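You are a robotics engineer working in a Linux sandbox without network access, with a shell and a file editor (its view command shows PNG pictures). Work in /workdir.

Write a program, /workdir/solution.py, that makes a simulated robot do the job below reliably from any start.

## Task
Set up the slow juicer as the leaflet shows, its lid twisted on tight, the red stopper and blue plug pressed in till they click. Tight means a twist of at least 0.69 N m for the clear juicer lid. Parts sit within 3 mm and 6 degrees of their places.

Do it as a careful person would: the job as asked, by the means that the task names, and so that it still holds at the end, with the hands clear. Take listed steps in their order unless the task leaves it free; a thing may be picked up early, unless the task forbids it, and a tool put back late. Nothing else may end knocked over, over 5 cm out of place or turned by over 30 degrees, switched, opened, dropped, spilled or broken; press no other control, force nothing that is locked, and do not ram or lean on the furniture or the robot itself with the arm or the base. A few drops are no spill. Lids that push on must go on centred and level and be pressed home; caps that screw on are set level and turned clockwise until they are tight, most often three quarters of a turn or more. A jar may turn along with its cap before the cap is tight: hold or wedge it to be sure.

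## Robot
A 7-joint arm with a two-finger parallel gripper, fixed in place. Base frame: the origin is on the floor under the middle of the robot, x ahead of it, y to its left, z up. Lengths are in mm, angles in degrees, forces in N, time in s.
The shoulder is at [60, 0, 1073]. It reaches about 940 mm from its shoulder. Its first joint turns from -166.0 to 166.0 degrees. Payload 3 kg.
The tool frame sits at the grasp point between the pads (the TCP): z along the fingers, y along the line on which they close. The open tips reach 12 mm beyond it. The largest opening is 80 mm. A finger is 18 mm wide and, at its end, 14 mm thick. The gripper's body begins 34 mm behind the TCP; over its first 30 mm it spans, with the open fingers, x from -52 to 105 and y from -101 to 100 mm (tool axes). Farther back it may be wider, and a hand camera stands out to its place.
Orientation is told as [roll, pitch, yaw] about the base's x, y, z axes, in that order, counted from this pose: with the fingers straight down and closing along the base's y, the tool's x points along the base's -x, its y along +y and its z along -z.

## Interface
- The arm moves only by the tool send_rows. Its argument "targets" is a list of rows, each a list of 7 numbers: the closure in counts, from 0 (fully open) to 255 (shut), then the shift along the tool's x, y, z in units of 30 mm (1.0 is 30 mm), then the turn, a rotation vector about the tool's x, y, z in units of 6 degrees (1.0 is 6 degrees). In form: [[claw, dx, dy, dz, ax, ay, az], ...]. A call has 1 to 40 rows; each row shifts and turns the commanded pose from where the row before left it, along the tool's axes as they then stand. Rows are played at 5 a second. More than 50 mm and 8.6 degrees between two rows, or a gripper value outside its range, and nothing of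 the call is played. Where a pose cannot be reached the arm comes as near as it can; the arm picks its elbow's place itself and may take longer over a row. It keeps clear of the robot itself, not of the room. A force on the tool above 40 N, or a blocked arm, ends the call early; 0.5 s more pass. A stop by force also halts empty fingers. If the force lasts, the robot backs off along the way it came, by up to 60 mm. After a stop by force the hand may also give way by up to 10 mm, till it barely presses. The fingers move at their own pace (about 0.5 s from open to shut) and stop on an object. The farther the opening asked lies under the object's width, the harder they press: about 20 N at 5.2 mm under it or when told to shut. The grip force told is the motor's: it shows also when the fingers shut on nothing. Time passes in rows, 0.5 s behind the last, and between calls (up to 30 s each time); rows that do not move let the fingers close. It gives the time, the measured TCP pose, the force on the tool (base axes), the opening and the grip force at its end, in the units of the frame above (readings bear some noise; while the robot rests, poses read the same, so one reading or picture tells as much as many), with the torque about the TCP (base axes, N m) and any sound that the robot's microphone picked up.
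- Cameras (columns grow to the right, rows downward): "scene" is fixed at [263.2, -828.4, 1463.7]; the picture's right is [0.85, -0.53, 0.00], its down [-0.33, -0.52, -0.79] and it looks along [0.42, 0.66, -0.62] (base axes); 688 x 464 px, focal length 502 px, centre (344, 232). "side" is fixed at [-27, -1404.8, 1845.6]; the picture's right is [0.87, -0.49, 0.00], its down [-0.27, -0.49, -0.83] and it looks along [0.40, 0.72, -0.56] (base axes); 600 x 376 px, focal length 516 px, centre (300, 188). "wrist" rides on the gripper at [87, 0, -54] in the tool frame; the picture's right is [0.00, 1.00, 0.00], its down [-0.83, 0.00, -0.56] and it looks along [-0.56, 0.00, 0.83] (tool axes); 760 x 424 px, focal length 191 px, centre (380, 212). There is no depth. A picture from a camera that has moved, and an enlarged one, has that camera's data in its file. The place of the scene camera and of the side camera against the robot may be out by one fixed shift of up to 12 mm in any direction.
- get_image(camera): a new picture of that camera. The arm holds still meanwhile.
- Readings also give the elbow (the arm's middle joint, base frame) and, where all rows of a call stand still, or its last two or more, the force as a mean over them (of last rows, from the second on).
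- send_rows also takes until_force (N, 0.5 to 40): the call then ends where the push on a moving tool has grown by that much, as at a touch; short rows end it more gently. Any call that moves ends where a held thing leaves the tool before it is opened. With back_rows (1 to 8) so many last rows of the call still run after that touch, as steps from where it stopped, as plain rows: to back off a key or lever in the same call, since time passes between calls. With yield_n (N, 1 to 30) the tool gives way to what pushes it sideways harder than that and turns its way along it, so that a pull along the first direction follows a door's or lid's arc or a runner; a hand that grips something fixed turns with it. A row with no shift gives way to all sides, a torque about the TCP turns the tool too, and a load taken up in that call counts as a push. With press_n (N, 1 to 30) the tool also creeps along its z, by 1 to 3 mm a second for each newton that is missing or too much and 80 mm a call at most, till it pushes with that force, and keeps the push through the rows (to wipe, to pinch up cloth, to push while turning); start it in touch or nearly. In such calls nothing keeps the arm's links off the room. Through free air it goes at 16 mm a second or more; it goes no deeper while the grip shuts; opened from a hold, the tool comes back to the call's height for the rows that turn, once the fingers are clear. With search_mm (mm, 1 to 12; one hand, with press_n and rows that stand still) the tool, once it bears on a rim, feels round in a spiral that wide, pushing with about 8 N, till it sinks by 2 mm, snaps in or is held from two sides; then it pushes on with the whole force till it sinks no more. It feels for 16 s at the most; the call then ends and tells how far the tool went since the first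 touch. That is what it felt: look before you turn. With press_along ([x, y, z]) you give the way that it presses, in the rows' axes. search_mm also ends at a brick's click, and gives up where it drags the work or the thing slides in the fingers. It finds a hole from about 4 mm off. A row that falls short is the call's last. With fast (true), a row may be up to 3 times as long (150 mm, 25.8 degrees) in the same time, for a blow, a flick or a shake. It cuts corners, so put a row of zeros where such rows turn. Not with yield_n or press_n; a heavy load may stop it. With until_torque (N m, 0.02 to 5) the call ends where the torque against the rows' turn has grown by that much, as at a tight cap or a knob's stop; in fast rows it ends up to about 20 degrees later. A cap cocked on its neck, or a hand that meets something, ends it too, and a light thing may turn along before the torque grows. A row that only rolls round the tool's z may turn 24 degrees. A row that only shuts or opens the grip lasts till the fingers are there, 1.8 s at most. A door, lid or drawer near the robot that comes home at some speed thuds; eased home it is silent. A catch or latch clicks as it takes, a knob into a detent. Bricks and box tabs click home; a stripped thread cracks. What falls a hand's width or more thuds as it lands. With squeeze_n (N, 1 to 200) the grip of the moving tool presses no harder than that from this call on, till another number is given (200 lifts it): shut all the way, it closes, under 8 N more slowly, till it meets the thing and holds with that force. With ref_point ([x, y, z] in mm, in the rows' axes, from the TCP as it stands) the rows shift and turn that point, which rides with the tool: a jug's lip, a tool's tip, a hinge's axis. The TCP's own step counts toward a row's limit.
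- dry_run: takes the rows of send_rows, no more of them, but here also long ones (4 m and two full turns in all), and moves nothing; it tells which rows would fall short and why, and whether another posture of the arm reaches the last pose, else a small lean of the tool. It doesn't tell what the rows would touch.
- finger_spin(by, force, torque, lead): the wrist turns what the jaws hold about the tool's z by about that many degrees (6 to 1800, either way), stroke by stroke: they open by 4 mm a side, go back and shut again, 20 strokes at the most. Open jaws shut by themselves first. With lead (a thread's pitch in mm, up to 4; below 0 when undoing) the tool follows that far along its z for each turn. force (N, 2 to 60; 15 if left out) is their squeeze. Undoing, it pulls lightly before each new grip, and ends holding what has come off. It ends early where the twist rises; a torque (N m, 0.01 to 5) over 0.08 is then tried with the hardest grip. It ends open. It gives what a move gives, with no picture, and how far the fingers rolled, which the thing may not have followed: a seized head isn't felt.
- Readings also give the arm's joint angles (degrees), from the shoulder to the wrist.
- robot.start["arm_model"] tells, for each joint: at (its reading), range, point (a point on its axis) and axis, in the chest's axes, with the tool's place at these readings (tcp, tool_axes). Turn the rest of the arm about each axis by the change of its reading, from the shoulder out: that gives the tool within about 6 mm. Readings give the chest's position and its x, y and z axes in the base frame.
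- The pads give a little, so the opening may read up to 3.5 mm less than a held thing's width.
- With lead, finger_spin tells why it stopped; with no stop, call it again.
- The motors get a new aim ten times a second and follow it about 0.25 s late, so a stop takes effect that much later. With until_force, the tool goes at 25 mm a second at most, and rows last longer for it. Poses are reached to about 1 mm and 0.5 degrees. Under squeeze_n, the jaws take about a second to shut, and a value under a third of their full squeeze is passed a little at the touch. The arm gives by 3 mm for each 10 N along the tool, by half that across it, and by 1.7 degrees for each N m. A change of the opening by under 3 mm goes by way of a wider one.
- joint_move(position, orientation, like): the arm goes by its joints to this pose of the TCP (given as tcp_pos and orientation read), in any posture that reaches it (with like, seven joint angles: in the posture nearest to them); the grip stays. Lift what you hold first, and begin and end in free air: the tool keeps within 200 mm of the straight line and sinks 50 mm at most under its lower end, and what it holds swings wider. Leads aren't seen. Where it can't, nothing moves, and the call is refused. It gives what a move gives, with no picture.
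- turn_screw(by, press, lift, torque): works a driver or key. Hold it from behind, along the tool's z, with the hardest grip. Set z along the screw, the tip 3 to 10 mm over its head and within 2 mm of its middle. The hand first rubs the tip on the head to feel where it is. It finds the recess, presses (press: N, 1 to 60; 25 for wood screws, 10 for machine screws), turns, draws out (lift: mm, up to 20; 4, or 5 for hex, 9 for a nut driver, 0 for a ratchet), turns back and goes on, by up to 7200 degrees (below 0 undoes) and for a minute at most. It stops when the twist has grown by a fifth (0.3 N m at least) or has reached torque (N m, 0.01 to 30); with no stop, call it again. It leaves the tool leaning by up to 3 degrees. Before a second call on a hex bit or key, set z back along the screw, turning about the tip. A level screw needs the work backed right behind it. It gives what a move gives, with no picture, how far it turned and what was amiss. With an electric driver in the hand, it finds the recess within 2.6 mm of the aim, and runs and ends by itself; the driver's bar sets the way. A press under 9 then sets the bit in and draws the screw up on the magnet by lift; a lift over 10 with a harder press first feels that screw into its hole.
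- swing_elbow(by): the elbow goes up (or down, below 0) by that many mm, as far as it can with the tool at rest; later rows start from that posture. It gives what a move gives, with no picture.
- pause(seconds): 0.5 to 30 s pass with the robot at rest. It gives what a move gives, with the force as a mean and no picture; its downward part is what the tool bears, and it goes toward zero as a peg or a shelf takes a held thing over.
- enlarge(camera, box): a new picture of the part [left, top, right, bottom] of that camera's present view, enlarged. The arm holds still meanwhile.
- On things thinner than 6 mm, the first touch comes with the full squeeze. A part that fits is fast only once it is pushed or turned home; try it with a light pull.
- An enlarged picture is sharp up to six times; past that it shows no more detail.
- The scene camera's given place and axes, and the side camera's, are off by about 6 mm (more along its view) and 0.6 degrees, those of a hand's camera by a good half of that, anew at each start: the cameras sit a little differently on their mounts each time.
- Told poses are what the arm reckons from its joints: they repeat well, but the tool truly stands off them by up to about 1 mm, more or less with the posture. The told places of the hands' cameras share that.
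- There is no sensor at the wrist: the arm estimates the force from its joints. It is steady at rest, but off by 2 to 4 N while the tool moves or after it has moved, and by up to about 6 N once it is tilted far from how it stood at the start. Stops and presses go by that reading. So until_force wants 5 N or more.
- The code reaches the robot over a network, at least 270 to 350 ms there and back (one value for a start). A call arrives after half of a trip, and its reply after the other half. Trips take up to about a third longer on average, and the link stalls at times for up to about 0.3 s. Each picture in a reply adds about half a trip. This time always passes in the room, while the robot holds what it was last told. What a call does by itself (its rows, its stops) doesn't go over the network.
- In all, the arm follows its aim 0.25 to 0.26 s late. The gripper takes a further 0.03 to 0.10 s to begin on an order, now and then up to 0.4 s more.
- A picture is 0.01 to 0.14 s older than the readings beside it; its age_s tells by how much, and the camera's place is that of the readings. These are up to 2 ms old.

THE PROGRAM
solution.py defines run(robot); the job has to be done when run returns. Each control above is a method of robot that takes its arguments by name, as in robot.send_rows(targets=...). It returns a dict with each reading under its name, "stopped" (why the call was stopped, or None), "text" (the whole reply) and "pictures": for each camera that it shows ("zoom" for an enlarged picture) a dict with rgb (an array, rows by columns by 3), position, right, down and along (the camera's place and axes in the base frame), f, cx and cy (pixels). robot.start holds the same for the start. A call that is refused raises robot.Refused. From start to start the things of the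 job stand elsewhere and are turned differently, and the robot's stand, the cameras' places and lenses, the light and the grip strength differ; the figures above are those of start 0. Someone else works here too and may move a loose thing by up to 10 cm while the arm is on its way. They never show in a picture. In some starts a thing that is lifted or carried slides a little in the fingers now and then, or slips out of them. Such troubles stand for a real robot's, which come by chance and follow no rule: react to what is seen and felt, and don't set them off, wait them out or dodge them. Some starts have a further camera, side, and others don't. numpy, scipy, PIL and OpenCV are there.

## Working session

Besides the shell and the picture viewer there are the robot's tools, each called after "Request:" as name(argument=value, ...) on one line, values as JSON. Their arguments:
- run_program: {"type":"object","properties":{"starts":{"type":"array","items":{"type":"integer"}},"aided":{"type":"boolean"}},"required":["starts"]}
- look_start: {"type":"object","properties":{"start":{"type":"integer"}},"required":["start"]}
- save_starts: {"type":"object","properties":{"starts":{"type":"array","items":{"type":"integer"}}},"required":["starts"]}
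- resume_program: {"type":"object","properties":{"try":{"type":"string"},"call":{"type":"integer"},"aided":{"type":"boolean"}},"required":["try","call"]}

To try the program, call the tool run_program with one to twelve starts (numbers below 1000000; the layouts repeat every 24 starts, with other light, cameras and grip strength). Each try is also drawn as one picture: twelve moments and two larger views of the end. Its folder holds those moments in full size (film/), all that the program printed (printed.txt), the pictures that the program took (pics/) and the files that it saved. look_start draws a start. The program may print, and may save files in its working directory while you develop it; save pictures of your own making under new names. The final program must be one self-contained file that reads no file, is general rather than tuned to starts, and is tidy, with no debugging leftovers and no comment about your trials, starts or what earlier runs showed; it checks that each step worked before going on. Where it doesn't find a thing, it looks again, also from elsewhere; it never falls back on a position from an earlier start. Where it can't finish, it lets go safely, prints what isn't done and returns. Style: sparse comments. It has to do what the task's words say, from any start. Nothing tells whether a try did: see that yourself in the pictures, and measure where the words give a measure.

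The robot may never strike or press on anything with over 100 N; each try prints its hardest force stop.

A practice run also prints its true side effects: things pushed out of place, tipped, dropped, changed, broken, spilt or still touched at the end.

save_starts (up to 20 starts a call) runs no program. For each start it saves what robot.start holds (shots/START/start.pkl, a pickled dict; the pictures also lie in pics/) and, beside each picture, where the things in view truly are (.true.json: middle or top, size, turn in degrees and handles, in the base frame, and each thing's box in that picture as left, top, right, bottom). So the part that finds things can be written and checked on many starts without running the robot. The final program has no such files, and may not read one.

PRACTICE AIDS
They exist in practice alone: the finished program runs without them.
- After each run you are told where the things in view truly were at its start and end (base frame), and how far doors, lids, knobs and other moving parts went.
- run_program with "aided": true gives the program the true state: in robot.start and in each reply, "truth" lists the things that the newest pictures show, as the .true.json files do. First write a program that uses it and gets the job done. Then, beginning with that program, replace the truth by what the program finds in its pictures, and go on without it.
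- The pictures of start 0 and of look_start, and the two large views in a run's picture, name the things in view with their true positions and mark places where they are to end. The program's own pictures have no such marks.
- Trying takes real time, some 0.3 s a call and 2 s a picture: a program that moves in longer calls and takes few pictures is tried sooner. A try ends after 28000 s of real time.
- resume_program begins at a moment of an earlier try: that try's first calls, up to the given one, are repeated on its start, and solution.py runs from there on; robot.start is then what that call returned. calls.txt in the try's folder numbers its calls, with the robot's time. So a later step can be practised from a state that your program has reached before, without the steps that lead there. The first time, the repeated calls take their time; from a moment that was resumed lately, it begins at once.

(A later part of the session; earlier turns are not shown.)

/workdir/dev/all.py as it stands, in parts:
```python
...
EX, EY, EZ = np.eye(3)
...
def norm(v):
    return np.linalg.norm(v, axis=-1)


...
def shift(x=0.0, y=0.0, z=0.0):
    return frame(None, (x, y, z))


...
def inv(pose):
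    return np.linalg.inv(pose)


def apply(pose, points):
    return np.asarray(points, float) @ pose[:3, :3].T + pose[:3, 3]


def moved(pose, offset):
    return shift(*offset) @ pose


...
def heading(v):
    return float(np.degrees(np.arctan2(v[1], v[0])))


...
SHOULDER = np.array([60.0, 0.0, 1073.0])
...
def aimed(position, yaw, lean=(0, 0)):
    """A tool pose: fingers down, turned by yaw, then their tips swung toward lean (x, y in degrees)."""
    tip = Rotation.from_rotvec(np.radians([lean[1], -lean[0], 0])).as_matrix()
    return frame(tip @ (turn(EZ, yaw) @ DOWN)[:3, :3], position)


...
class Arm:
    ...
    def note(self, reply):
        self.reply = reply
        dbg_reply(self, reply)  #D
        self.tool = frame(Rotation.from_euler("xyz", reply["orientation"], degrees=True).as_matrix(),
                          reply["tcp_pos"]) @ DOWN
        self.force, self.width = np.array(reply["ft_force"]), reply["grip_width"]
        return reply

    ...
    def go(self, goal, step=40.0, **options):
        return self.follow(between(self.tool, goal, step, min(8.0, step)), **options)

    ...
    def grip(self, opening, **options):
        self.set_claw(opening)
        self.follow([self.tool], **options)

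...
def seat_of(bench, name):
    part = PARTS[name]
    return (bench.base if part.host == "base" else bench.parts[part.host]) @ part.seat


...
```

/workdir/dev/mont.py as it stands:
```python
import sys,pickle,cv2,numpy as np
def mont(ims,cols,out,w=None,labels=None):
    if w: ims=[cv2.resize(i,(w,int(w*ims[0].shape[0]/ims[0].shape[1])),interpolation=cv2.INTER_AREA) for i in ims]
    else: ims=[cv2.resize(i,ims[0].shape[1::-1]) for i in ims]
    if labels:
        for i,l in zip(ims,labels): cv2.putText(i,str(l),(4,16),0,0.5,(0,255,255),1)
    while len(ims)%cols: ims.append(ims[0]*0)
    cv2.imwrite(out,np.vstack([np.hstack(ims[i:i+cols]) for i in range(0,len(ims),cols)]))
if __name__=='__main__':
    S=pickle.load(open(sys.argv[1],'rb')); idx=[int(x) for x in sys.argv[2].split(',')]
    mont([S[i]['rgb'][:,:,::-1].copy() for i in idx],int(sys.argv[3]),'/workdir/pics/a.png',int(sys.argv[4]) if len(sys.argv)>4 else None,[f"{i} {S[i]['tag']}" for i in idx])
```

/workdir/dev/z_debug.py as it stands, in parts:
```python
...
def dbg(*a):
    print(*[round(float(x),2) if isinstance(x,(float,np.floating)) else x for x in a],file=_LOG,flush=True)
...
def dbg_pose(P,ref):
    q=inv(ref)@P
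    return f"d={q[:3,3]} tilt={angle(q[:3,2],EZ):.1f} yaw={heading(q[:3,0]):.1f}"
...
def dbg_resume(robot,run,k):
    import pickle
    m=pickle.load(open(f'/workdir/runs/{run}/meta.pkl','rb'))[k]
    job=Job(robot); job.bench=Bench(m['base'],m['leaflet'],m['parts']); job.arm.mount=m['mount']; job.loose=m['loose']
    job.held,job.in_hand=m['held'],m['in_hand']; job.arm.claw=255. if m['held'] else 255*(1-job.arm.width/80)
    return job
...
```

```bash
cd /workdir; cat dev/h_job.py dev/z_debug.py dev/b.sh dev/m.py dev/calib0.py dev/t14.py
```

```text
# ---------------------------------------------------------------- the job

class Trouble(Exception):
    """A step did not go as planned."""


def facing(point, distance, yaw, lean=(0, 0), off=15):
    """A tool pose whose camera sees a point from a distance, off degrees from the way of the fingers."""
    tool = aimed((0, 0, 0), yaw, lean)
    ray = np.array([-np.sin(np.radians(off)), 0, np.cos(np.radians(off))])
    return moved(tool, point - tool[:3, :3] @ (distance * ray + MOUNT[:3, 3]))


def around(shape, pose, margin):
    cloud = apply(pose, shape.hull)
    return (cloud[:, None] + margin * np.vstack([np.eye(3), -np.eye(3)])).reshape(-1, 3)


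class Job:
    def __init__(self, robot):
        self.robot, self.arm, self.bench = robot, Arm(robot), None
        self.loose, self.held, self.in_hand = list(PARTS), None, None

    # looking

    def look(self, points=None):
        view = self.arm.look(points)
        view.hand = [(hand_shape(self.arm.width), self.arm.tool)]
        dbg_meta(self, view)  #D
        return view

    def learn_bench(self):
        """Finds the base, calibrates the hand camera on it, and finds the leaflet."""
        views = [View(p) for _, p in sorted(self.robot.start["pictures"].items(), key=lambda p: p[0] != "wrist")]
        fit = find_base(views[:1])
        if fit is None or fit.score < 0.3:
            fit = find_base(views)
        base = fit.pose
        self.bench = Bench(base, find_leaflet(base, views).pose)
        outward, views = heading(base[:3, 3] - SHOULDER), []
        for yaw, distance, off in ((-95, 300, 12), (0, 260, 35), (95, 300, 12), (180, 300, 4)):
            self.travel(within_reach(facing(apply(base, 60 * EZ), distance, outward + yaw, off=off)))
            views.append(self.look(around(BASE, base, 10)))
        self.bench.base, self.arm.mount = calibrate(base, MOUNT, views)
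        dbg("base", self.bench.base[:3, 3], heading(self.bench.base[:3, 0]), "mount", self.arm.mount[:3, 3], Fit(BASE, self.bench.base, views, 1.5).scores)  #D
        return views

    def survey(self):
        views, base = [], self.bench.base
        for x in (-400, -200, 0, 200, 400):
            self.travel(within_reach(aimed(apply(base, (x, -100, 330)), heading(base[:3, 1]))))
            views.append(self.look())
            if x == 200:
                wide = View(self.robot.get_image(camera="wrist")["pictures"]["wrist"], self.arm.tool, self.arm.mount)
                wide.screens = views[-1].hand
                fit = find_leaflet(base, [wide])
                self.bench.leaflet = fit.pose
                dbg("leaflet", fit.score, dbg_pose(fit.pose, base)); dbg_view("leaflet", wide, [(LEAFLET, fit.pose)])  #D
        return views

    def locate(self, name, views, spots, half):
        """Searches the pictures for a loose part and notes its place; False if it is not there."""
        shape, bench = SHAPES[name], self.bench
        fits = [bench.search(name, views, spots, half)]
        if name == "brush":
            fits.append(Fit(shape, bench.base @ shift(70, -160, 0), views, 3, springs([1, 1, 0.5], 2)))
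        if max((f.score for f in fits if f), default=0) < 0.85 * shape.usual:
            fits.append(bench.search(name, views, spots, half, thorough=True))
        best = max((f for f in fits if f), key=lambda f: f.score * (1 if f.pose[2, 2] > 0.7 else 0.8), default=None)
        dbg("locate", name, [f and round(f.score, 2) for f in fits], best and dbg_pose(best.pose, bench.base))  #D
        if best is None or best.score < 0.5 * shape.usual:
            return False
        bench.parts[name] = best.pose
        return True

    def find_all(self, names, views):
        spots = apply(self.bench.base, [(x, y, 0) for x in range(-500, 501, 100) for y in range(-220, 200, 100)])
        for name in sorted(names, key=FINDING_ORDER.index):
            self.locate(name, views, spots, 50)
        for v in views: dbg_view("survey", v, self.bench.things())  #D

    # moving

    def travel(self, goal):
        load = self.held and (SHAPES[self.held], self.in_hand)
        room = Room(self.bench, [self.held])
        if not self.arm.follow(plan_route(self.arm.tool, goal, room, self.arm.width, load)):
            raise Trouble("stopped on the way")
        dbg("  travel err", dbg_pose(self.arm.tool, goal), "strain", float(strain(goal)), "elbow", np.array(self.arm.reply["elbow"]) - posture(self.arm.tool)[5], self.arm.reply["joint angles"])  #D

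    def refit(self, name, views, reach=4.0):
        fit = Fit(SHAPES[name], self.bench.parts[name], self.bench.screen(views, name), reach)
        dbg("  refit", name, fit.scores, fit.seen, dbg_pose(fit.pose, self.bench.parts[name])); dbg_view(name, views[-1], [(SHAPES[name], fit.pose)])  #D
        return fit

    def take(self, move):
        name, arm, bench = move.name, self.arm, self.bench
        shape, part = SHAPES[name], PARTS[name]
        grasp = bench.parts[name] @ move.hold
        near = grasp @ shift(z=-45)
        arm.set_claw(move.opening)
        self.travel(within_reach(moved(near, max(BOARD + 150 - near[2, 3], 40) * EZ)))
        views = [self.look(around(shape, bench.parts[name], 40))]
        bench.parts[name] = self.refit(name, views).pose
        self.travel(bench.parts[name] @ move.hold @ shift(z=-45))
        views.append(self.look(around(shape, bench.parts[name], 8)))
        bench.parts[name] = self.refit(name, views, 3).pose
        grasp = bench.parts[name] @ move.hold
        arm.go(grasp @ shift(z=-30))
        if not arm.go(grasp, 5, until_force=9):
            raise Trouble("the fingers met something")
        dbg("  grasp err", dbg_pose(arm.tool, grasp))  #D
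        self.in_hand = inv(arm.tool) @ bench.parts[name]
        arm.grip(0)
        self.held = name
        arm.go(moved(arm.tool, 35 * EZ), 12)

    def see_in_hand(self, view, loose=False):
        shape, part, tool = SHAPES[self.held], PARTS[self.held], self.arm.tool
        pose = tool @ self.in_hand
        belief = springs([2, 0.5, 2], [2, 5, 2], tool[:3, :3], tool[:3, 3] - apply(pose, shape.middle))
        fit = Fit(shape, pose, self.bench.screen([view], self.held), 4, belief)
        dbg("  in hand", fit.score, fit.seen, "tool", inv(tool)[:3, :3] @ (fit.pose - pose)[:3, 3], dbg_pose(fit.pose, pose))  #D
        self.in_hand = inv(tool) @ fit.pose

    def see_host(self, name, view):
        host, bench = PARTS[name].host, self.bench
        shape, pose = (BASE, bench.base) if host == "base" else (SHAPES[host], bench.parts[host])
        bench.screen([view], host, name, also=[(SHAPES[name], self.arm.tool @ self.in_hand)])
        fit = Fit(shape, pose, [view], 2.5, springs([1, 1, 0.1], [0.1, 0.1, 0.3]))
        dbg("  host", fit.score, fit.seen, dbg_pose(fit.pose, pose)); dbg_view(name + " hover", view, [(shape, fit.pose), (SHAPES[name], self.arm.tool @ self.in_hand)])  #D
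        return fit.pose @ inv(pose)

    def put(self, move):
        name, arm, bench = move.name, self.arm, self.bench
        shape, part = SHAPES[name], PARTS[name]
        goal, entry = move.goal, part.entry if move.final else 0
        self.travel(moved(goal, (entry + 15) * EZ) @ inv(self.in_hand))
        view = self.look(np.vstack([around(shape, arm.tool @ self.in_hand, 8), around(shape, goal, 15)]))
        self.see_in_hand(view)
        if move.final:
            goal = self.see_host(name, view) @ goal
        end = goal @ inv(self.in_hand)
        arm.go(moved(end, (entry + 6) * EZ), 10)
        dbg("  above err", dbg_pose(arm.tool @ self.in_hand, goal))  #D
        arm.go(moved(end, -5 * EZ), 2, until_force=7)
        dbg("  down", dbg_pose(arm.tool @ self.in_hand, goal))  #D
        if move.final and (arm.tool[2, 3] - end[2, 3] > 2 or name in ("stopper", "plug")):
            along = [float(v) for v in -arm.tool[2, :3]]
            arm.follow([arm.tool] * 10, press_n=15, search_mm=3, press_along=along)
            dbg("  searched", dbg_pose(arm.tool @ self.in_hand, goal))  #D
        bench.parts[name] = arm.tool @ self.in_hand
        arm.grip(part.width + 8)
        self.held = None
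        arm.go(arm.tool @ shift(z=-45), 12)
        views = [self.look(around(shape, bench.parts[name], 10))]
        fit = self.refit(name, views)
        dbg("  seated", name, dbg_pose(fit.pose, move.goal))  #D
        bench.parts[name] = move.goal if move.final else fit.pose

    def twist_lid(self):
        arm = self.arm
        grasp = aimed(apply(self.bench.parts["lid"], 80 * EZ), heading(self.bench.base[:3, 3] - SHOULDER))
        arm.set_claw(62)
        self.travel(grasp @ shift(z=-45))
        arm.go(grasp, 5, until_force=9)
        arm.grip(0)
        for _ in range(3):
            arm.note(self.robot.finger_spin(by=540, force=20, torque=0.8, lead=3))
        arm.grip(62)
        arm.go(arm.tool @ shift(z=-45), 12)
        self.refit("lid", [self.look(around(SHAPES["lid"], self.bench.parts["lid"], 10))])

    def install(self, name):
        for _ in range(5):
            move = plan_next(self.bench, name, self.loose)
            dbg("MOVE", move.name, move.final, move.cost, move.name and angle(move.hold[:3, 2], -EZ), move.opening, "t", _N[0])  #D
            self.take(move)
            self.put(move)
            if move.final:
                self.loose.remove(name)
                if name == "lid":
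                    self.twist_lid()
                return


FINDING_ORDER = ["brush", "hopper", "sieve", "strainer", "auger", "seal", "plug", "stopper", "wiper", "lid", "drum",
                 "pulp beaker", "pusher", "juice beaker"]
for _n, _s in SHAPES.items():
    _s.usual = {"lid": 0.43, "drum": 0.52, "juice beaker": 0.5, "auger": 0.5, "brush": 0.4}.get(_n, 0.62)


def run(robot):
    job = Job(robot)
    views = job.learn_bench()
    job.find_all(PARTS, views + job.survey())
    for name in PARTS:
        job.install(name)
    job.travel(aimed(apply(job.bench.base, (0, -150, 330)), heading(job.bench.base[:3, 1])))


_LOG=open('log.txt','w'); _SHOTS=[]; _N=[0]
np.set_printoptions(precision=1,suppress=True,linewidth=200)
def dbg(*a):
    print(*[round(float(x),2) if isinstance(x,(float,np.floating)) else x for x in a],file=_LOG,flush=True)
def dbg_reply(arm,r):
    _N[0]=r.get('t',0)
    extra=[l for l in r.get('text','').split('\n') if l.strip() and not any(l.startswith(k) for k in ('t:','tcp_pos','orientation','ft_force','torque:','grip_width','gripper_force','joint angles','elbow','chest','joints allow'))]
    dbg('    .',r.get('t'),'p',r['tcp_pos'],'F',r['ft_force'],'T',r.get('torque'),'w',r['grip_width'],r['gripper_force'],'|',' / '.join(extra)[:300])
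def dbg_pose(P,ref):
    q=inv(ref)@P
    return f"d={q[:3,3]} tilt={angle(q[:3,2],EZ):.1f} yaw={heading(q[:3,0]):.1f}"
def dbg_view(tag,v,items=()):
    import pickle
    im=v.rgb[:,:,::-1].copy()
    for sh,T in items:
        for p in v.edges(sh,T)[1]: cv2.circle(im,(int(p[0]*16),int(p[1]*16)),12,(0,255,0),-1,cv2.LINE_AA,4)
    n=f"v{len(_SHOTS):03d}_{tag.replace(' ','_')}"; _SHOTS.append(n)
    cv2.imwrite(n+'.jpg',im,[1,85])
    dbg('  view',n,'#',getattr(v,'number',None))
_META=[]
def dbg_meta(job,v):
    import pickle
    _META.append(dict(tool=v.tool,mount=job.arm.mount,f=v.f,cx=v.centre[0]+.5,cy=v.centre[1]+.5,width=job.arm.width,held=job.held,in_hand=job.in_hand,t=_N[0],
        base=job.bench and job.bench.base,leaflet=job.bench and job.bench.leaflet,parts=job.bench and dict(job.bench.parts),loose=list(job.loose)))
    pickle.dump(_META,open('meta.pkl','wb')); v.number=len(_META)-1
def dbg_resume(robot,run,k):
    import pickle
    m=pickle.load(open(f'/workdir/runs/{run}/meta.pkl','rb'))[k]
    job=Job(robot); job.bench=Bench(m['base'],m['leaflet'],m['parts']); job.arm.mount=m['mount']; job.loose=m['loose']
    job.held,job.in_hand=m['held'],m['in_hand']; job.arm.claw=255. if m['held'] else 255*(1-job.arm.width/80)
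    return job
def dbg_scene(robot,tag,point,half=60,cam='scene'):
    v=View(robot.get_image(camera=cam)['pictures'][cam]); x,y=v.project(np.array(point))[0]
    z=robot.enlarge(camera=cam,box=[int(x-half),int(y-half*.67),int(x+half),int(y+half*.67)])['pictures']['zoom']
    dbg_view(tag,View(z))
#!/bin/sh
cd /workdir/dev
cat a_geom.py b_shape.py c_models.py d_view.py e_fit.py f_arm.py g_plan.py h_job.py > all.py
if [ "$1" = clean ]; then grep -v '#D$' all.py > ../solution.py; else cat all.py z_debug.py "$@" > ../solution.py; fi
python3 -c "import ast;ast.parse(open('/workdir/solution.py').read())"
import sys,glob,cv2
sys.path.insert(0,'/workdir/dev')
from mont import mont
run=glob.glob(f'/workdir/runs/{sys.argv[1]}*')[0]
fs=[]
for a in sys.argv[3:]:
    fs+=sorted(glob.glob(f'{run}/v{int(a):03d}*.jpg' if a.isdigit() else f'{run}/v*{a}*.jpg'))
c=int(sys.argv[2])
mont([cv2.imread(f) for f in fs],c,'/workdir/pics/a.png',min(760,1520//c),[f.split('/')[-1][:-4] for f in fs])
import sys,pickle
for f in ['a_geom','b_shape','c_models','d_view','e_fit','f_arm']: exec(open(f'/workdir/dev/{f}.py').read())
np.set_printoptions(precision=2,suppress=True,linewidth=200)
from mont import mont
def draw(v,items,col=(0,255,0),scale=1):
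    im=cv2.resize(v.rgb[:,:,::-1],None,fx=scale,fy=scale,interpolation=cv2.INTER_CUBIC)
    for sh,T in items:
        _,px,n,_=v.edges(sh,T)
        for p in (px+.5)*scale-.5: cv2.circle(im,(int(p[0]*16),int(p[1]*16)),12,col,-1,cv2.LINE_AA,4)
    return im
NAMES={'clear juice beaker':'juice beaker','black pulp beaker':'pulp beaker','green froth sieve':'sieve','clear juicing drum':'drum','yellow shaft seal':'seal','white wiper frame':'wiper','gold strainer basket':'strainer','brown auger':'auger','red hopper':'hopper','black pusher':'pusher','orange cleaning brush':'brush','clear juicer lid':'lid','red spout stopper':'stopper','blue pulp plug':'plug'}
import json,glob
def truth(s):
    th={}
    for f in glob.glob(f'/workdir/shots/{s}/pics/*.true.json'):
        for t in json.load(open(f))['things']: th[NAMES.get(t['name'],t['name'])]=t
    b=th['brush']; B=shift(*b['centre'][:2],762)@turn(EZ,b['yaw'])@shift(-70,160,0)
    return th,B
from calib0 import *
exec(open('g_plan.py').read())
import time,sys
def guess(name,t,B):
    sh=SHAPES[name]; T=turn(EZ,t['yaw']); best=None
    tilt=t.get('tilt',0)
    for a in (range(0,360,10) if tilt>3 else [0]):
        P=turn(EZ,a)@turn(EY,tilt)@turn(EZ,-a)@T; c=apply(P,sh.hull); P=moved(P,t['centre']-(c.min(0)+c.max(0))/2)
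        c=apply(P,sh.cloud); e=abs((c[:,2]-Bench(B).ground(c)).min())
        if best is None or e<best[0]: best=e,P
    P=best[1]; c=apply(P,sh.cloud)
    return moved(P,-(c[:,2]-Bench(B).ground(c)).min()*EZ) if name!='brush' else B@shift(70,-160,0)
for s in map(int,sys.argv[1:]):
    th,B=truth(s); bench=Bench(B,pickle.load(open('leaf.pkl','rb'))[s]); o=[]; t0=time.time()
    for n in PARTS:
        if n in th: bench.parts[n]=guess(n,th[n],B)
    loose=list(PARTS)
    for n,p in PARTS.items():
        for k in range(6):
            if n not in bench.parts: break
            m=plan_next(bench,n,loose)
            if m.name is None: o.append(f'{n}:NONE'); break
            if not m.final or m.cost>5: o.append(f"{'' if m.final else '*'}{m.name[:6]}:{m.cost:.1f}/{angle(m.hold[:3,2],-EZ):.0f}")
            if m.final: break
            bench.parts[m.name]=m.goal
        bench.parts[n]=seat_of(bench,n); loose.remove(n)
    print(s,' '.join(o),round(time.time()-t0),flush=True)
```

```bash
cd /workdir; cat runs/012_start4/printed.txt | head; tail -5 runs/012_start4/calls.txt; ls runs/012_start4; python3 - <<'E'
import pickle,json
d=pickle.load(open('shots/7/start.pkl','rb'))
print(d.keys()); print(d['text'][:1500])
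t=json.load(open('shots/7/pics/000_scene.true.json'))
print(t.keys())
for x in t['things']:
    if 'lid' in x['name'] or 'drum' in x['name'] or 'stopper' in x['name']: print(x)
E
grep -h -o "w [0-9.]* [0-9.]* |" runs/00[2-6]*/log.txt | sort | uniq -c | sort -k4 -n | tail -3; grep -n -i "finger_spin\|twist" runs/007_start4/log.txt | head
```

```text
213 488.2 s pause
214 489.5 s pause
215 490.9 s pause
216 492.9 s send_rows
217 494.0 s send_rows
calls.txt
film
film.png
log.txt
printed.txt
solution.py
dict_keys(['stopped', 'text', 't', 'tcp_pos', 'orientation', 'ft_force', 'torque', 'grip_width', 'gripper_force', 'joint angles', 'elbow', 'chest position', 'chest axes', 'pictures', 'arm_model'])
t: 0.0
tcp_pos: [456.0, 310.7, 1119.7]
orientation: [0.0, 0.0, 0.0]
ft_force: [0.0, 0.0, 0.0]
torque: [0.0, 0.0, 0.0]
grip_width: 80.2
gripper_force: 0.0
joint angles: [37.7, -9.5, 0.4, 122.1, 0.1, 67.4, 38.0]
elbow: [83.1, 18.2, 1398.0]
chest position: [-0.1, 0.2, 1073.0]
chest axes: [[1.0, 0.0, 0.0], [0.0, 1.0, 0.0], [0.0, 0.0, 1.0]]
dict_keys(['time_s', 'things'])
{'name': 'clear juicing drum', 'centre': [388.0, 583.0, 790.0], 'size': [206.0, 110.0, 56.0], 'yaw': -149.0, 'tilt': 0, 'foot_top_z': [762.0, 818.0], 'box': [288, 73, 367, 119]}
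{'name': 'clear juicer lid', 'centre': [796.0, 163.0, 810.0], 'size': [119.0, 119.0, 96.0], 'yaw': -45.0, 'tilt': 0, 'foot_top_z': [762.0, 858.0], 'box': [414, 251, 474, 311]}
{'name': 'red spout stopper', 'centre': [706.0, 124.0, 774.0], 'size': [18.0, 18.0, 24.0], 'yaw': 162.0, 'tilt': 0, 'foot_top_z': [762.0, 786.0], 'box': [392, 279, 402, 290]}
      1 w 55.5 26.8 |
      2 w 55.5 27.2 |
      1 w 55.5 27.3 |
368:    . 474.0 p [543.0, 374.0, 963.2] F [-1.2, 0.8, 1.3] T [-0.23, -0.08, -0.05] w 72.5 0.1 | mean force: [-1.13, 0.62, 1.32] / fingers rolled: 67.0 / strokes: 3 / stopped: the twist at the wrist rose to the torque asked for
369:    . 534.2 p [542.1, 374.1, 970.2] F [-0.7, 0.4, -0.5] T [-0.12, -0.16, -0.02] w 70.7 0.1 | mean force: [-0.77, 0.38, -0.48] / fingers rolled: 307.0 / strokes: 7 / stopped: the twist at the wrist rose to the torque asked for
370:    . 554.5 p [538.3, 367.5, 979.5] F [-0.5, 0.5, 1.6] T [-0.16, -0.28, 0.0] w 72.5 0.1 | mean force: [-0.57, 0.37, 1.56] / fingers rolled: 213.0 / strokes: 3 / stopped: the twist at the wrist rose to the torque asked for
```

View /workdir/runs/012_start4/film.png

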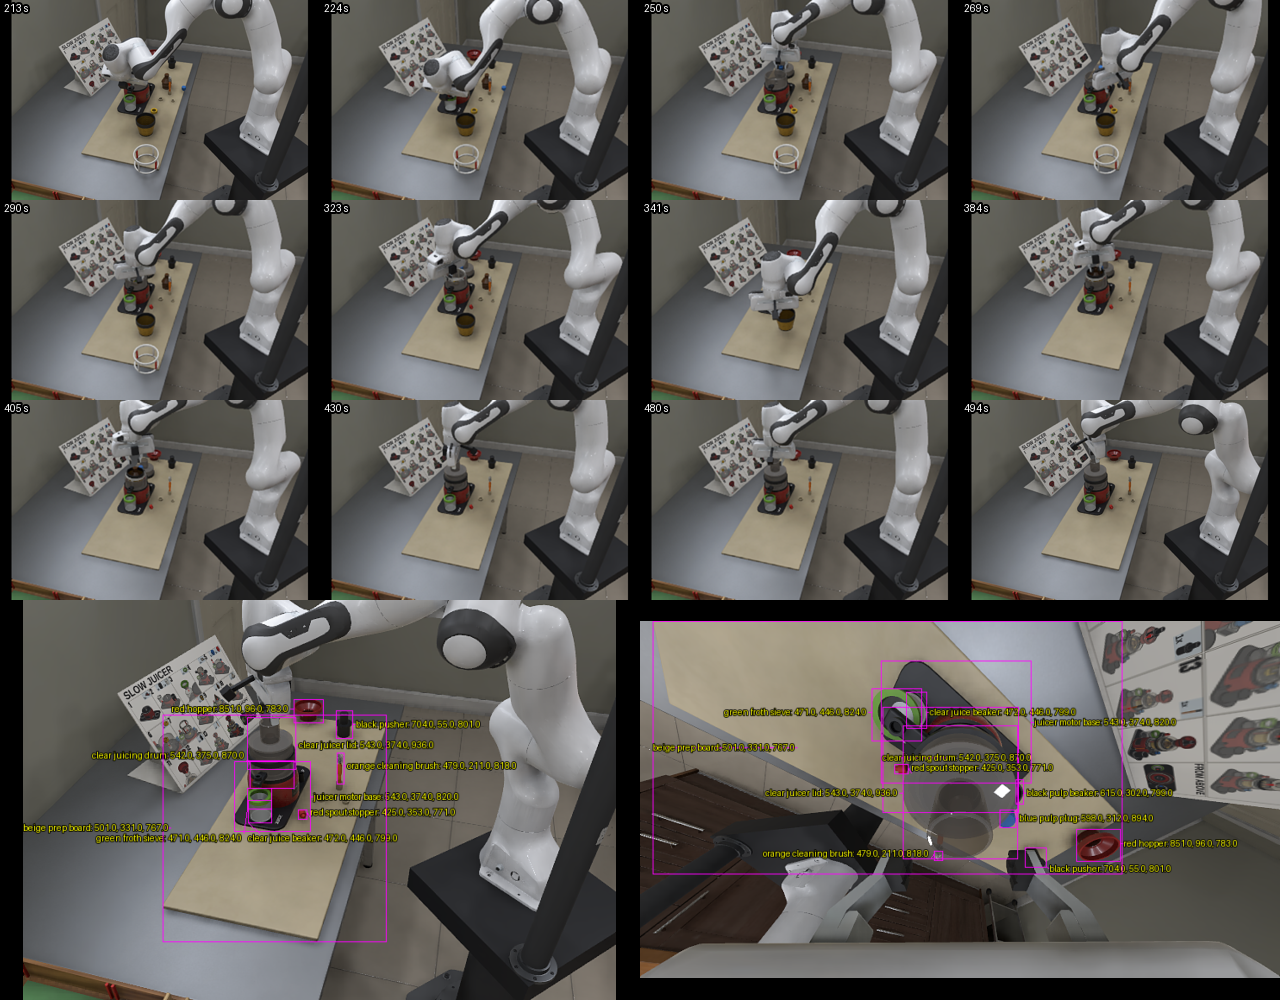

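```bash
cd /workdir/dev; python3 - <<'E'
from calib0 import *
m=pickle.load(open('../runs/007_start4/meta.pkl','rb'))[51]
P=m['tool']@m['in_hand']; print('lid yaw at hover',heading(P[:3,0]))
E
grep -rh "gripper_force" ../runs/00[2-5]*/printed.txt | sort | uniq -c | sort -k3 -n | tail -4
cat > x3.py <<'E'
def run(robot):
    r=robot.send_rows(targets=[[255,0,0,0,0,0,0]]*6)
    a=r['gripper_force']
    r=robot.send_rows(targets=[[255,0,0,0,0,0,0]]*3,squeeze_n=200)
    print('GRIP',a,r['gripper_force'],r['grip_width'])
E
./b.sh x3.py
```

```text
lid yaw at hover -44.329307828645334
      1 {'stopped': None, 'text': 't: 0.0\ntcp_pos: [457.6, 56.1, 1142.5]\norientation: [0.0, 0.0, 0.0]\nft_force: [0.0, 0.0, 0.0]\ntorque: [0.0, 0.0, 0.0]\ngrip_width: 79.9\ngripper_force: 0.1\njoint angles: [6.2, -28.2, 1.6, 136.3, 0.8, 71.9, 7.3]\nelbow: [-16.9, -6.0, 1390.1]\nchest position: [0.2, 0.1, 1072.9]\nchest axes: [[1.0, 0.0, 0.0], [0.0, 1.0, 0.0], [0.0, 0.0, 1.0]]', 't': 0.0, 'tcp_pos': [457.6, 56.1, 1142.5], 'orientation': [0.0, 0.0, 0.0], 'ft_force': [0.0, 0.0, 0.0], 'torque': [0.0, 0.0, 0.0], 'grip_width': 79.9, 'gripper_force': 0.1, 'joint angles': [6.2, -28.2, 1.6, 136.3, 0.8, 71.9, 7.3], 'elbow': [-16.9, -6.0, 1390.1], 'chest position': [0.2, 0.1, 1072.9], 'chest axes': [[1.0, 0.0, 0.0], [0.0, 1.0, 0.0], [0.0, 0.0, 1.0]], 'truth': [{'name': 'clear juice beaker', 'centre': [593.0, 52.0, 791.0], 'size': [58.0, 58.0, 58.0], 'yaw': -90.0, 'tilt': 0, 'foot_top_z': [762.0, 820.0]}, {'name': 'black pulp beaker', 'centre': [660.0, -509.0, 786.0], 'size': [58.0, 58.0, 58.0], 'yaw': 139.0, 'tilt': 21, 'foot_top_z': [744.0, 828.0]}, {'name': 'green froth sieve', 'centre': [555.0, -488.0, 776.0], 'size': [59.0, 59.0, 28.0], 'yaw': 4.0, 'tilt': 0, 'foot_top_z': [762.0, 790.0]}, {'name': 'clear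 juicing drum', 'centre': [818.0, 229.0, 790.0], 'size': [206.0, 110.0, 56.0], 'yaw': 156.0, 'tilt': 0, 'foot_top_z': [762.0, 818.0]}, {'name': 'yellow shaft seal', 'centre': [634.0, -36.0, 768.0], 'size': [34.0, 34.0, 12.0], 'yaw': 158.0, 'tilt': 0, 'foot_top_z': [762.0, 774.0]}, {'name': 'white wiper frame', 'centre': [609.0, 342.0, 794.0], 'size': [100.0, 100.0, 64.0], 'yaw': -111.0, 'tilt': 0, 'foot_top_z': [762.0, 826.0]}, {'name': 'gold strainer basket', 'centre': [572.0, 180.0, 800.0], 'size': [87.0, 87.0, 76.0], 'yaw': 136.0, 'tilt': 0, 'foot_top_z': [762.0, 838.0]}, {'name': 'brown auger', 'centre': [589.0, -216.0, 805.0], 'size': [54.0, 54.0, 86.0], 'yaw': -163.0, 'tilt': 0, 'foot_top_z': [762.0, 848.0]}, {'name': 'red hopper', 'centre': [777.0, -459.0, 783.0], 'size': [92.0, 92.0, 42.0], 'yaw': -60.0, 'tilt': 0, 'foot_top_z': [762.0, 804.0]}, {'name': 'black pusher', 'centre': [598.0, -371.0, 801.0], 'size': [50.0, 50.0, 78.0], 'yaw': 12.0, 'tilt': 0, 'foot_top_z': [762.0, 840.0]}, {'name': 'orange cleaning brush', 'centre': [588.0, -140.0, 818.0], 'size': [14.0, 14.0, 113.0], 'yaw': -90.0, 'tilt': 0, 'foot_top_z': [762.0, 875.0]}, {'name': 'clear juicer lid', 'centre': [751.0, -285.0, 810.0], 'size': [119.0, 119.0, 96.0], 'yaw': -4.0, 'tilt': 0, 'foot_top_z': [762.0, 858.0]}, {'name': 'red spout stopper', 'centre': [502.0, 41.0, 762.0], 'size': [18.0, 18.0, 24.0], 'yaw': 159.0, 'tilt': 0, 'foot_top_z': [750.0, 774.0]}, {'name': 'blue pulp plug', 'centre': [552.0, -101.0, 774.0], 'size': [24.0, 24.0, 24.0], 'yaw': 124.0, 'tilt': 4, 'foot_top_z': [761.0, 788.0]}], 'pictures': ['scene', 'wrist', 'side'], 'arm_model': {'at': [6.18, -28.21, 1.58, 136.33, 0.79, 71.91, 7.3], 'range': [[-164.0, 164.0], [-99.0, 99.0], [-164.0, 164.0], [6.0, 174.0], [-164.0, 164.0], [-33.0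, 179.0], [-209.0, 119.0]], 'point': [[60.0, 0.0, 0.0], [60.0, 0.0, 0.0], [-88.5, -16.1, 278.5], [-16.5, -6.0, 317.4], [370.8, 44.9, 276.4], [370.8, 44.9, 276.4], [458.0, 56.2, 169.3]], 'axis': [[0.0, 0.0, 1.0], [-0.1076, 0.9942, 0.0], [-0.47, -0.0509, 0.8812], [-0.1317, 0.9912, -0.013], [0.9426, 0.1212, -0.3111], [-0.1275, 0.9918, 0.0], [-0.0006, 0.0, -1.0]], 'slides': [False, False, False, False, False, False, False], 'tcp': [457.9, 56.2, 69.3], 'tool_axes': [[-1.0, -0.0004, 0.0006], [-0.0004, 1.0, 0.0], [-0.0006, 0.0, -1.0]]}}
      1 gripper_force: 0.1
```

```bash
cd /workdir/dev; cat > x2.py <<'E'
def tr(robot):
    r=robot.get_image(camera='scene'); o=[]
    for t in r['truth']:
        if any(k in t['name'] for k in ('lid','drum','motor')): o.append(f"{t['name'].split()[-1]} {t['yaw']} {t['centre']} t{t['tilt']}")
    return ' '.join(o)
def run(robot):
    global dbg_reply
    dbg_reply=lambda a,r:None
    job=dbg_resume(robot,'007_start4',51); arm=job.arm; B=job.bench.base
    dbg(tr(robot))
    arm.grip(62)
    T=aimed(apply(B,(0,0,128.3+80)),heading(B[:3,3]-SHOULDER)+195)
    arm.go(moved(arm.tool,40*EZ)); arm.go(moved(T,40*EZ)); arm.go(T,5); arm.grip(0)
    dbg(tr(robot))
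    for k in range(30):
        arm.note(robot.send_rows(targets=[[255,0,0,0,0,0,5/6]]*2+[[255,0,0,0,0,0,0]]*2))
        dbg(k,'yaw',heading(arm.tool[:3,0]),'z',arm.tool[2,3]-762-80,arm.force,arm.reply['torque'][2],arm.width,arm.reply.get('heard'),tr(robot))
    arm.grip(62);dbg(tr(robot)); arm.go(moved(arm.tool,40*EZ))
E
./b.sh x2.py
```

```text
(no output)
```

Request:
resume_program(try="007_start4", call=185, aided=true)

```text
start 4: the program ran to its end; ended at 514 s after 70 calls; force stops 0; side effects: none; picture: runs/013_start4/film.png
truly, at the start (base frame, mm): clear juice beaker middle [211.0, 356.0, 786.0], turned 54.0 degrees; black pulp beaker middle [779.0, -69.0, 779.0], turned -151.0 degrees; green froth sieve middle [535.0, 70.0, 776.0], turned 100.0 degrees; clear juicing drum middle [316.0, 689.0, 790.0], turned -98.0 degrees; yellow shaft seal middle [396.0, 354.0, 768.0], turned -21.0 degrees; white wiper frame middle [131.0, 538.0, 794.0], turned 114.0 degrees; gold strainer basket middle [296.0, 452.0, 800.0], turned 48.0 degrees; brown auger middle [543.0, 191.0, 805.0], turned 30.0 degrees; red hopper middle [851.0, 96.0, 783.0], turned 105.0 degrees; black pusher middle [704.0, 55.0, 801.0], turned -166.0 degrees; orange cleaning brush middle [479.0, 211.0, 818.0], turned -45.0 degrees; clear juicer lid middle [725.0, 233.0, 810.0], turned -45.0 degrees; red spout stopper middle [293.0, 349.0, 774.0], turned 76.0 degrees; blue pulp plug middle [472.0, 125.0, 774.0], turned 90.0 degrees; juicer motor base middle [543.0, 373.0, 820.0], turned -45.0 degrees; beige prep board middle [501.0, 331.0, 767.0], turned -45.0 degrees
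truly, at the end (base frame, mm): clear juice beaker middle [472.0, 446.0, 799.0], turned 118.0 degrees; black pulp beaker middle [615.0, 302.0, 799.0], turned -131.0 degrees; green froth sieve middle [471.0, 446.0, 824.0], turned 162.0 degrees; clear juicing drum middle [542.0, 375.0, 870.0], turned -48.0 degrees; white wiper frame middle [544.0, 374.0, 880.0], turned 135.0 degrees; gold strainer basket middle [545.0, 373.0, 886.0], turned 127.0 degrees; brown auger middle [544.0, 373.0, 903.0], turned 73.0 degrees; red hopper middle [851.0, 96.0, 783.0], turned 105.0 degrees; black pusher middle [704.0, 55.0, 801.0], turned -166.0 degrees; orange cleaning brush middle [479.0, 211.0, 818.0], turned -45.0 degrees; clear juicer lid middle [543.0, 374.0, 936.0], turned 133.0 degrees; red spout stopper middle [425.0, 353.0, 771.0], turned -101.0 degrees; blue pulp plug middle [597.0, 313.0, 896.0], turned -1.0 degrees; juicer motor base middle [543.0, 373.0, 820.0], turned -45.0 degrees; beige prep board middle [501.0, 331.0, 767.0], turned -45.0 degrees; juicer leaflet middle [878.0, 455.0, 883.0], turned -57.0 degrees
```

```bash
cd /workdir; cat runs/013*/log.txt
```

```text
drum -46.0 [542.0, 374.0, 870.0] t0 lid -135.0 [543.0, 374.0, 938.0] t0 base -45.0 [543.0, 373.0, 820.0] t0
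drum -46.0 [542.0, 375.0, 870.0] t0 lid -135.0 [543.0, 374.0, 938.0] t0 base -45.0 [543.0, 373.0, 820.0] t0
0 yaw 42.7 z 128.3 [-2.5  2.3  2.1] 0.05 47.4 None drum -48.0 [542.0, 375.0, 870.0] t0 lid -145.0 [543.0, 374.0, 938.0] t0 base -45.0 [543.0, 373.0, 820.0] t0
1 yaw 32.6 z 128.2 [-2.2  2.8  1.8] 0.1 47.4 None drum -48.0 [542.0, 375.0, 870.0] t0 lid -155.0 [543.0, 374.0, 938.0] t0 base -45.0 [543.0, 373.0, 820.0] t0
2 yaw 22.4 z 128.0 [0.3 1.4 2. ] 0.15 47.4 None drum -48.0 [542.0, 375.0, 870.0] t0 lid -166.0 [543.0, 374.0, 937.0] t0 base -45.0 [543.0, 373.0, 820.0] t0
3 yaw 12.8 z 128.0 [-0.9  1.6  1.3] 0.09 47.4 None drum -48.0 [542.0, 375.0, 870.0] t0 lid -175.0 [543.0, 374.0, 938.0] t0 base -45.0 [543.0, 373.0, 820.0] t0
4 yaw 2.5 z 128.3 [-0.5  2.5  0.2] 0.02 47.4 None drum -48.0 [542.0, 375.0, 871.0] t0 lid 175.0 [543.0, 374.0, 938.0] t0 base -45.0 [543.0, 373.0, 820.0] t0
5 yaw -7.3 z 128.6 [0.8 3.2 0.5] 0.12 47.4 None drum -48.0 [542.0, 375.0, 871.0] t0 lid 165.0 [543.0, 374.0, 938.0] t0 base -45.0 [543.0, 373.0, 820.0] t0
6 yaw -17.1 z 128.6 [-0.3  2.   0.2] 0.11 47.4 None drum -48.0 [542.0, 375.0, 872.0] t1 lid 155.0 [543.0, 374.0, 938.0] t1 base -45.0 [543.0, 373.0, 820.0] t0
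7 yaw -26.5 z 128.5 [ 0.8  0.9 -0.9] 0.44 47.4 None drum -48.0 [542.0, 375.0, 872.0] t0 lid 146.0 [543.0, 373.0, 938.0] t0 base -45.0 [543.0, 373.0, 820.0] t0
8 yaw -36.2 z 128.3 [-0.1 -0.2 -0.3] 0.77 47.4 None drum -48.0 [542.0, 375.0, 872.0] t0 lid 136.0 [543.0, 374.0, 938.0] t0 base -45.0 [543.0, 373.0, 820.0] t0
9 yaw -46.4 z 128.8 [0.5 0.2 0.6] 0.59 47.7 None drum -48.0 [542.0, 375.0, 871.0] t1 lid 133.0 [543.0, 373.0, 937.0] t1 base -45.0 [543.0, 373.0, 820.0] t0
10 yaw -56.6 z 129.1 [ 0.   0.6 -0.2] 0.4 47.1 None drum -48.0 [542.0, 374.0, 871.0] t1 lid 133.0 [543.0, 373.0, 937.0] t1 base -45.0 [543.0, 373.0, 820.0] t0
11 yaw -65.7 z 129.1 [-3.4  0.1  0.8] 0.75 46.8 None drum -48.0 [542.0, 375.0, 870.0] t0 lid 133.0 [543.0, 374.0, 936.0] t0 base -45.0 [543.0, 373.0, 820.0] t0
12 yaw -76.5 z 129.5 [-2.  -1.1  3.5] 0.64 47.7 None drum -48.0 [542.0, 375.0, 870.0] t0 lid 133.0 [543.0, 374.0, 936.0] t0 base -45.0 [543.0, 373.0, 820.0] t0
13 yaw -87.1 z 129.6 [-2.5  0.2  4. ] 0.55 47.1 None drum -48.0 [542.0, 375.0, 870.0] t0 lid 133.0 [543.0, 374.0, 936.0] t0 base -45.0 [543.0, 373.0, 820.0] t0
14 yaw -95.9 z 129.7 [-0.7 -2.3  4.2] 0.63 46.8 None drum -48.0 [542.0, 375.0, 870.0] t0 lid 133.0 [543.0, 374.0, 936.0] t0 base -45.0 [543.0, 373.0, 820.0] t0
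15 yaw -106.1 z 129.8 [-0.9 -1.8  3.8] 0.71 47.7 None drum -48.0 [542.0, 375.0, 870.0] t0 lid 133.0 [543.0, 374.0, 936.0] t0 base -45.0 [543.0, 373.0, 820.0] t0
16 yaw -116.7 z 130.1 [-0.4 -0.7  6.5] 0.51 47.1 None drum -48.0 [542.0, 375.0, 870.0] t0 lid 133.0 [543.0, 374.0, 936.0] t0 base -45.0 [543.0, 373.0, 820.0] t0
17 yaw -125.8 z 129.9 [-1.  -1.4  3.5] 1.13 46.8 None drum -48.0 [542.0, 375.0, 870.0] t0 lid 133.0 [543.0, 374.0, 936.0] t0 base -45.0 [543.0, 373.0, 820.0] t0
18 yaw -136.4 z 130.0 [1.2 1.1 4.6] 0.61 47.7 None drum -48.0 [542.0, 375.0, 870.0] t0 lid 133.0 [543.0, 374.0, 936.0] t0 base -45.0 [543.0, 373.0, 820.0] t0
19 yaw -146.9 z 129.9 [ 0.9 -0.3  4.6] 0.34 47.1 None drum -48.0 [542.0, 375.0, 870.0] t0 lid 133.0 [543.0, 374.0, 936.0] t0 base -45.0 [543.0, 373.0, 820.0] t0
20 yaw -156.1 z 129.7 [3.6 2.  4.1] 0.84 46.8 None drum -48.0 [542.0, 375.0, 870.0] t0 lid 133.0 [543.0, 374.0, 936.0] t0 base -45.0 [543.0, 373.0, 820.0] t0
21 yaw -166.3 z 129.8 [1.  0.2 4.5] 0.78 47.7 None drum -48.0 [542.0, 375.0, 870.0] t0 lid 133.0 [543.0, 374.0, 936.0] t0 base -45.0 [543.0, 373.0, 820.0] t0
22 yaw -176.7 z 129.9 [-1.6  0.7  4.4] 0.53 47.1 None drum -48.0 [542.0, 375.0, 870.0] t0 lid 133.0 [543.0, 374.0, 936.0] t0 base -45.0 [543.0, 373.0, 820.0] t0
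23 yaw 174.2 z 129.7 [-1.7  1.1  4.4] 0.82 46.8 None drum -48.0 [542.0, 375.0, 870.0] t0 lid 133.0 [543.0, 374.0, 936.0] t0 base -45.0 [543.0, 373.0, 820.0] t0
24 yaw 163.7 z 129.9 [-0.5  0.9  4.3] 0.57 47.7 None drum -48.0 [542.0, 375.0, 870.0] t0 lid 133.0 [543.0, 374.0, 936.0] t0 base -45.0 [543.0, 373.0, 820.0] t0
25 yaw 153.1 z 130.1 [0.2 1.7 4.3] 0.48 47.1 None drum -48.0 [542.0, 375.0, 870.0] t0 lid 133.0 [543.0, 374.0, 936.0] t0 base -45.0 [543.0, 373.0, 820.0] t0
26 yaw 144.3 z 130.0 [-2.2  0.7  4.5] 1.12 46.8 None drum -48.0 [542.0, 375.0, 870.0] t0 lid 132.0 [543.0, 374.0, 936.0] t0 base -45.0 [543.0, 373.0, 820.0] t0
27 yaw 133.3 z 130.0 [ 0.8 -0.6  4.7] 0.72 47.7 None drum -48.0 [542.0, 375.0, 870.0] t0 lid 133.0 [543.0, 374.0, 936.0] t0 base -45.0 [543.0, 373.0, 820.0] t0
28 yaw 123.2 z 130.0 [-0.8 -0.3  5.2] 0.55 47.1 None drum -48.0 [542.0, 375.0, 870.0] t0 lid 133.0 [543.0, 374.0, 936.0] t0 base -45.0 [543.0, 373.0, 820.0] t0
29 yaw 113.8 z 129.9 [ 2.1 -0.4  3.3] 0.91 46.8 None drum -48.0 [542.0, 375.0, 870.0] t0 lid 132.0 [543.0, 374.0, 936.0] t0 base -45.0 [543.0, 373.0, 820.0] t0
drum -48.0 [542.0, 375.0, 870.0] t0 lid 133.0 [543.0, 374.0, 936.0] t0 base -45.0 [543.0, 373.0, 820.0] t0
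```

```bash
cd /workdir; cat dev/x1.py; grep -v "^    \. " runs/011_start4/log.txt | head -40; grep -n -A22 "MOVE plug" runs/007_start4/log.txt | cut -c1-200 | tail -5;  awk '/MOVE plug/{f=1} f&&/above err/{g=1} g{print; n++} n>12{exit}' runs/007_start4/log.txt | cut -c1-330
```

```text
def run(robot):
    job=dbg_resume(robot,'007_start4',27); arm=job.arm; B=job.bench.base
    T=arm.tool.copy(); ex=B[:3,0]
    arm.go(moved(T,-10*EZ),2)
    pts=apply(B,[(-100,-15,110),(-55,15,140),(-100,15,140),(-55,-15,110)])
    arm.go(moved(arm.tool,-2*EZ),2); arm.grip(26); arm.go(moved(arm.tool,5*EZ),2); arm.grip(0)
    dbg_view('a',job.look(pts))
    def rel(v,n=1): 
        arm.note(robot.send_rows(targets=[[255,*map(float,arm.tool[:3,:3].T@v/30/n),0,0,0]]*n+[[255,0,0,0,0,0,0]]*2))
        dbg(B[:3,:3].T@arm.force, apply(inv(B),arm.tool[:3,3]))
    tot=np.zeros(3)
    for k in range(12):
        v=ex*2-1.6*EZ; rel(v); tot+=v
        if k in (3,7): dbg_view('b',job.look(pts))
        if norm(arm.force)>34: break
    dbg_view('b',job.look(pts))
    rel(-tot,5); dbg_view('back',job.look(pts))
    rel(12*EZ,5); dbg_view('pull',job.look(pts)); dbg_scene(robot,f'pull',apply(job.bench.base,(0,0,100)),50)
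    rel(-13*EZ,5)
    arm.grip(28); arm.go(arm.tool@shift(z=-40),10)
  view v000_a # 0
[-2.2  0.2  3.4] [-89.    0.  139.8]
[-3.7  1.2  5.2] [-89.   -0.1 139.8]
[-6.6 -0.8  9.4] [-88.9   0.2 139.8]
[-9.8 -0.5 10.8] [-88.8   0.3 139.8]
  view v001_b # 1
[-12.9  -0.4  14.1] [-88.7   0.5 139.7]
[-16.   -2.5  16.2] [-88.7   0.8 139.7]
[-19.4  -3.7  20. ] [-88.5   0.8 139.6]
[-20.8  -2.   21.5] [-88.4   0.9 139.6]
  view v002_b # 2
[-22.2  -4.6  25. ] [-87.7   0.8 138.9]
[-24.3  -3.7  26.4] [-87.1   0.8 138.4]
  view v003_b # 3
[ 3.   1.2 -0.4] [-88.7   0.8 139.5]
  view v004_back # 4
[ 5.1  0.3 -3.1] [-88.8   0.7 151. ]
  view v005_pull # 5
  view v006_pull # None
[ 3.2  0.1 -0.1] [-89.    0.6 140. ]
208-  view v032_plug_hover # 31
209-    . 247.5 p [603.4, 312.5, 911.3] F [-0.2, 0.1, 1.5] T [-0.18, 0.08, 0.0] w 22.9 26.9 | 
210-  above err d=[ 0.6 -0.3 14.1] tilt=0.4 yaw=-0.2
211-    . 250.3 p [604.9, 311.6, 899.5] F [-1.2, -1.3, 3.5] T [-0.04, 0.16, 0.05] w 22.9 26.4 | stopped in row 10: the force on the tool changed by as much as was asked; the commanded pose now lies on
212-  down d=[0.  1.6 2.3] tilt=0.5 yaw=-0.3
  above err d=[ 0.6 -0.3 14.1] tilt=0.4 yaw=-0.2
    . 250.3 p [604.9, 311.6, 899.5] F [-1.2, -1.3, 3.5] T [-0.04, 0.16, 0.05] w 22.9 26.4 | stopped in row 10: the force on the tool changed by as much as was asked; the commanded pose now lies on the row's line, as far along as the tool got
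  down d=[0.  1.6 2.3] tilt=0.5 yaw=-0.3
    . 257.4 p [619.6, 299.1, 863.9] F [-1.0, 0.3, 5.0] T [-0.13, 0.11, 0.08] w 22.9 26.7 | mean force: [2.11, -2.9, 9.5] / the tool went since the first touch: [14.6, -12.3, -35.0] / stopped in row 10: it sank and bears again, or is held from two sides; the commanded pose is now the measured one
  searched d=[ -1.5  17.6 -33. ] tilt=8.4 yaw=0.7
    . 258.9 p [619.7, 299.1, 863.4] F [-1.0, 0.6, 2.9] T [-0.04, -0.1, 0.06] w 31.9 0.3 | mean force: [-0.87, 0.48, 3.15]
    . 260.6 p [630.7, 290.7, 905.7] F [-1.4, -0.4, 0.4] T [-0.02, 0.03, 0.08] w 31.9 0.0 | 
  refit plug [0.1] [0.4] d=[ 1.9  0.3 -3.1] tilt=12.6 yaw=1.0
  view v033_plug # 32
  seated plug d=[ -0.3  17.9 -36.2] tilt=18.5 yaw=3.3
MOVE seal True 6.17 0.0 52 t 260.6
    . 268.9 p [394.0, 354.0, 911.4] F [0.5, 0.7, 1.6] T [-0.18, -0.05, 0.06] w 52.1 0.1 | 
  travel err d=[ 0.6 -0.   0.6] tilt=0.3 yaw=-0.1 strain 0.12 elbow [ 9.3 -9.4  0.1] [21.0, 5.4, 25.6, 138.9, -5.3, 37.3, 45.5]
```

```bash
cd /workdir; awk '$2>243 && $2<251' runs/007_start4/calls.txt; cd dev; cat > x1.py <<'E'
def tr(robot):
    r=robot.get_image(camera='wrist'); o=[]
    for t in r['truth']:
        if any(k in t['name'] for k in ('plug','drum')): o.append(f"{t['name'].split()[-1]} {t['yaw']} {t['centre']} t{t['tilt']}")
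    return ' '.join(o)
def run(robot):
    global dbg_reply
    dbg_reply=lambda a,r:None
    job=dbg_resume(robot,'007_start4',31); arm=job.arm; B=job.bench.base; ex=B[:3,0]
    goal=seat_of(job.bench,'plug')
    dbg(dbg_pose(arm.tool@job.in_hand,goal), 'tip z', (inv(job.in_hand)@shift(z=12))[2,3], tr(robot))
    def rel(v,n=1): 
        arm.note(robot.send_rows(targets=[[255,*map(float,arm.tool[:3,:3].T@v/30/n),0,0,0]]*n+[[255,0,0,0,0,0,0]]*2))
        dbg(B[:3,:3].T@arm.force, dbg_pose(arm.tool@job.in_hand,goal), arm.reply.get('heard'), tr(robot))
    rel(-(apply(inv(goal),(arm.tool@job.in_hand)[:3,3])[2]-9)*EZ,5)
    for k in range(16):
        rel(-1.0*EZ-(ex*1.0 if k>3 else 0))
        if arm.reply.get('heard') or norm(arm.force)>25: break
    arm.grip(32); dbg(tr(robot)); arm.go(arm.tool@shift(z=-40),10); dbg(tr(robot))
E
./b.sh x1.py
```

```text
105 245.6 s send_rows
106 246.0 s enlarge
107 247.5 s send_rows
108 250.3 s send_rows
```

Request:
resume_program(try="007_start4", call=106, aided=true)

```text
start 4: the program ran to its end; ended at 277 s after 31 calls; force stops 0; side effects: none; picture: runs/014_start4/film.png
truly, at the start (base frame, mm): clear juice beaker middle [211.0, 356.0, 786.0], turned 54.0 degrees; black pulp beaker middle [779.0, -69.0, 779.0], turned -151.0 degrees; green froth sieve middle [535.0, 70.0, 776.0], turned 100.0 degrees; clear juicing drum middle [316.0, 689.0, 790.0], turned -98.0 degrees; yellow shaft seal middle [396.0, 354.0, 768.0], turned -21.0 degrees; white wiper frame middle [131.0, 538.0, 794.0], turned 114.0 degrees; gold strainer basket middle [296.0, 452.0, 800.0], turned 48.0 degrees; brown auger middle [543.0, 191.0, 805.0], turned 30.0 degrees; red hopper middle [851.0, 96.0, 783.0],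 turned 105.0 degrees; black pusher middle [704.0, 55.0, 801.0], turned -166.0 degrees; orange cleaning brush middle [479.0, 211.0, 818.0], turned -45.0 degrees; clear juicer lid middle [725.0, 233.0, 810.0], turned -45.0 degrees; red spout stopper middle [293.0, 349.0, 774.0], turned 76.0 degrees; blue pulp plug middle [472.0, 125.0, 774.0], turned 90.0 degrees; juicer motor base middle [543.0, 373.0, 820.0], turned -45.0 degrees; beige prep board middle [501.0, 331.0, 767.0], turned -45.0 degrees
truly, at the end (base frame, mm): clear juice beaker middle [471.0, 446.0, 799.0], turned 118.0 degrees; black pulp beaker middle [614.0, 302.0, 799.0], turned -131.0 degrees; green froth sieve middle [471.0, 446.0, 824.0], turned 163.0 degrees; clear juicing drum middle [542.0, 375.0, 870.0], turned -45.0 degrees; yellow shaft seal middle [396.0, 354.0, 768.0], turned -21.0 degrees; white wiper frame middle [131.0, 538.0, 794.0], turned 114.0 degrees; gold strainer basket middle [296.0, 452.0, 800.0], turned 48.0 degrees; brown auger middle [543.0, 191.0, 805.0], turned 30.0 degrees; red hopper middle [851.0, 96.0, 783.0], turned 105.0 degrees; black pusher middle [704.0, 55.0, 801.0], turned -165.0 degrees; orange cleaning brush middle [479.0, 211.0, 818.0], turned -45.0 degrees; clear juicer lid middle [725.0, 233.0, 810.0], turned -45.0 degrees; red spout stopper middle [425.0, 353.0, 771.0], turned -101.0 degrees; blue pulp plug middle [603.0, 313.0, 889.0], turned 0.0 degrees; juicer motor base middle [543.0, 374.0, 820.0], turned -45.0 degrees; beige prep board middle [501.0, 331.0, 767.0], turned -45.0 degrees
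```

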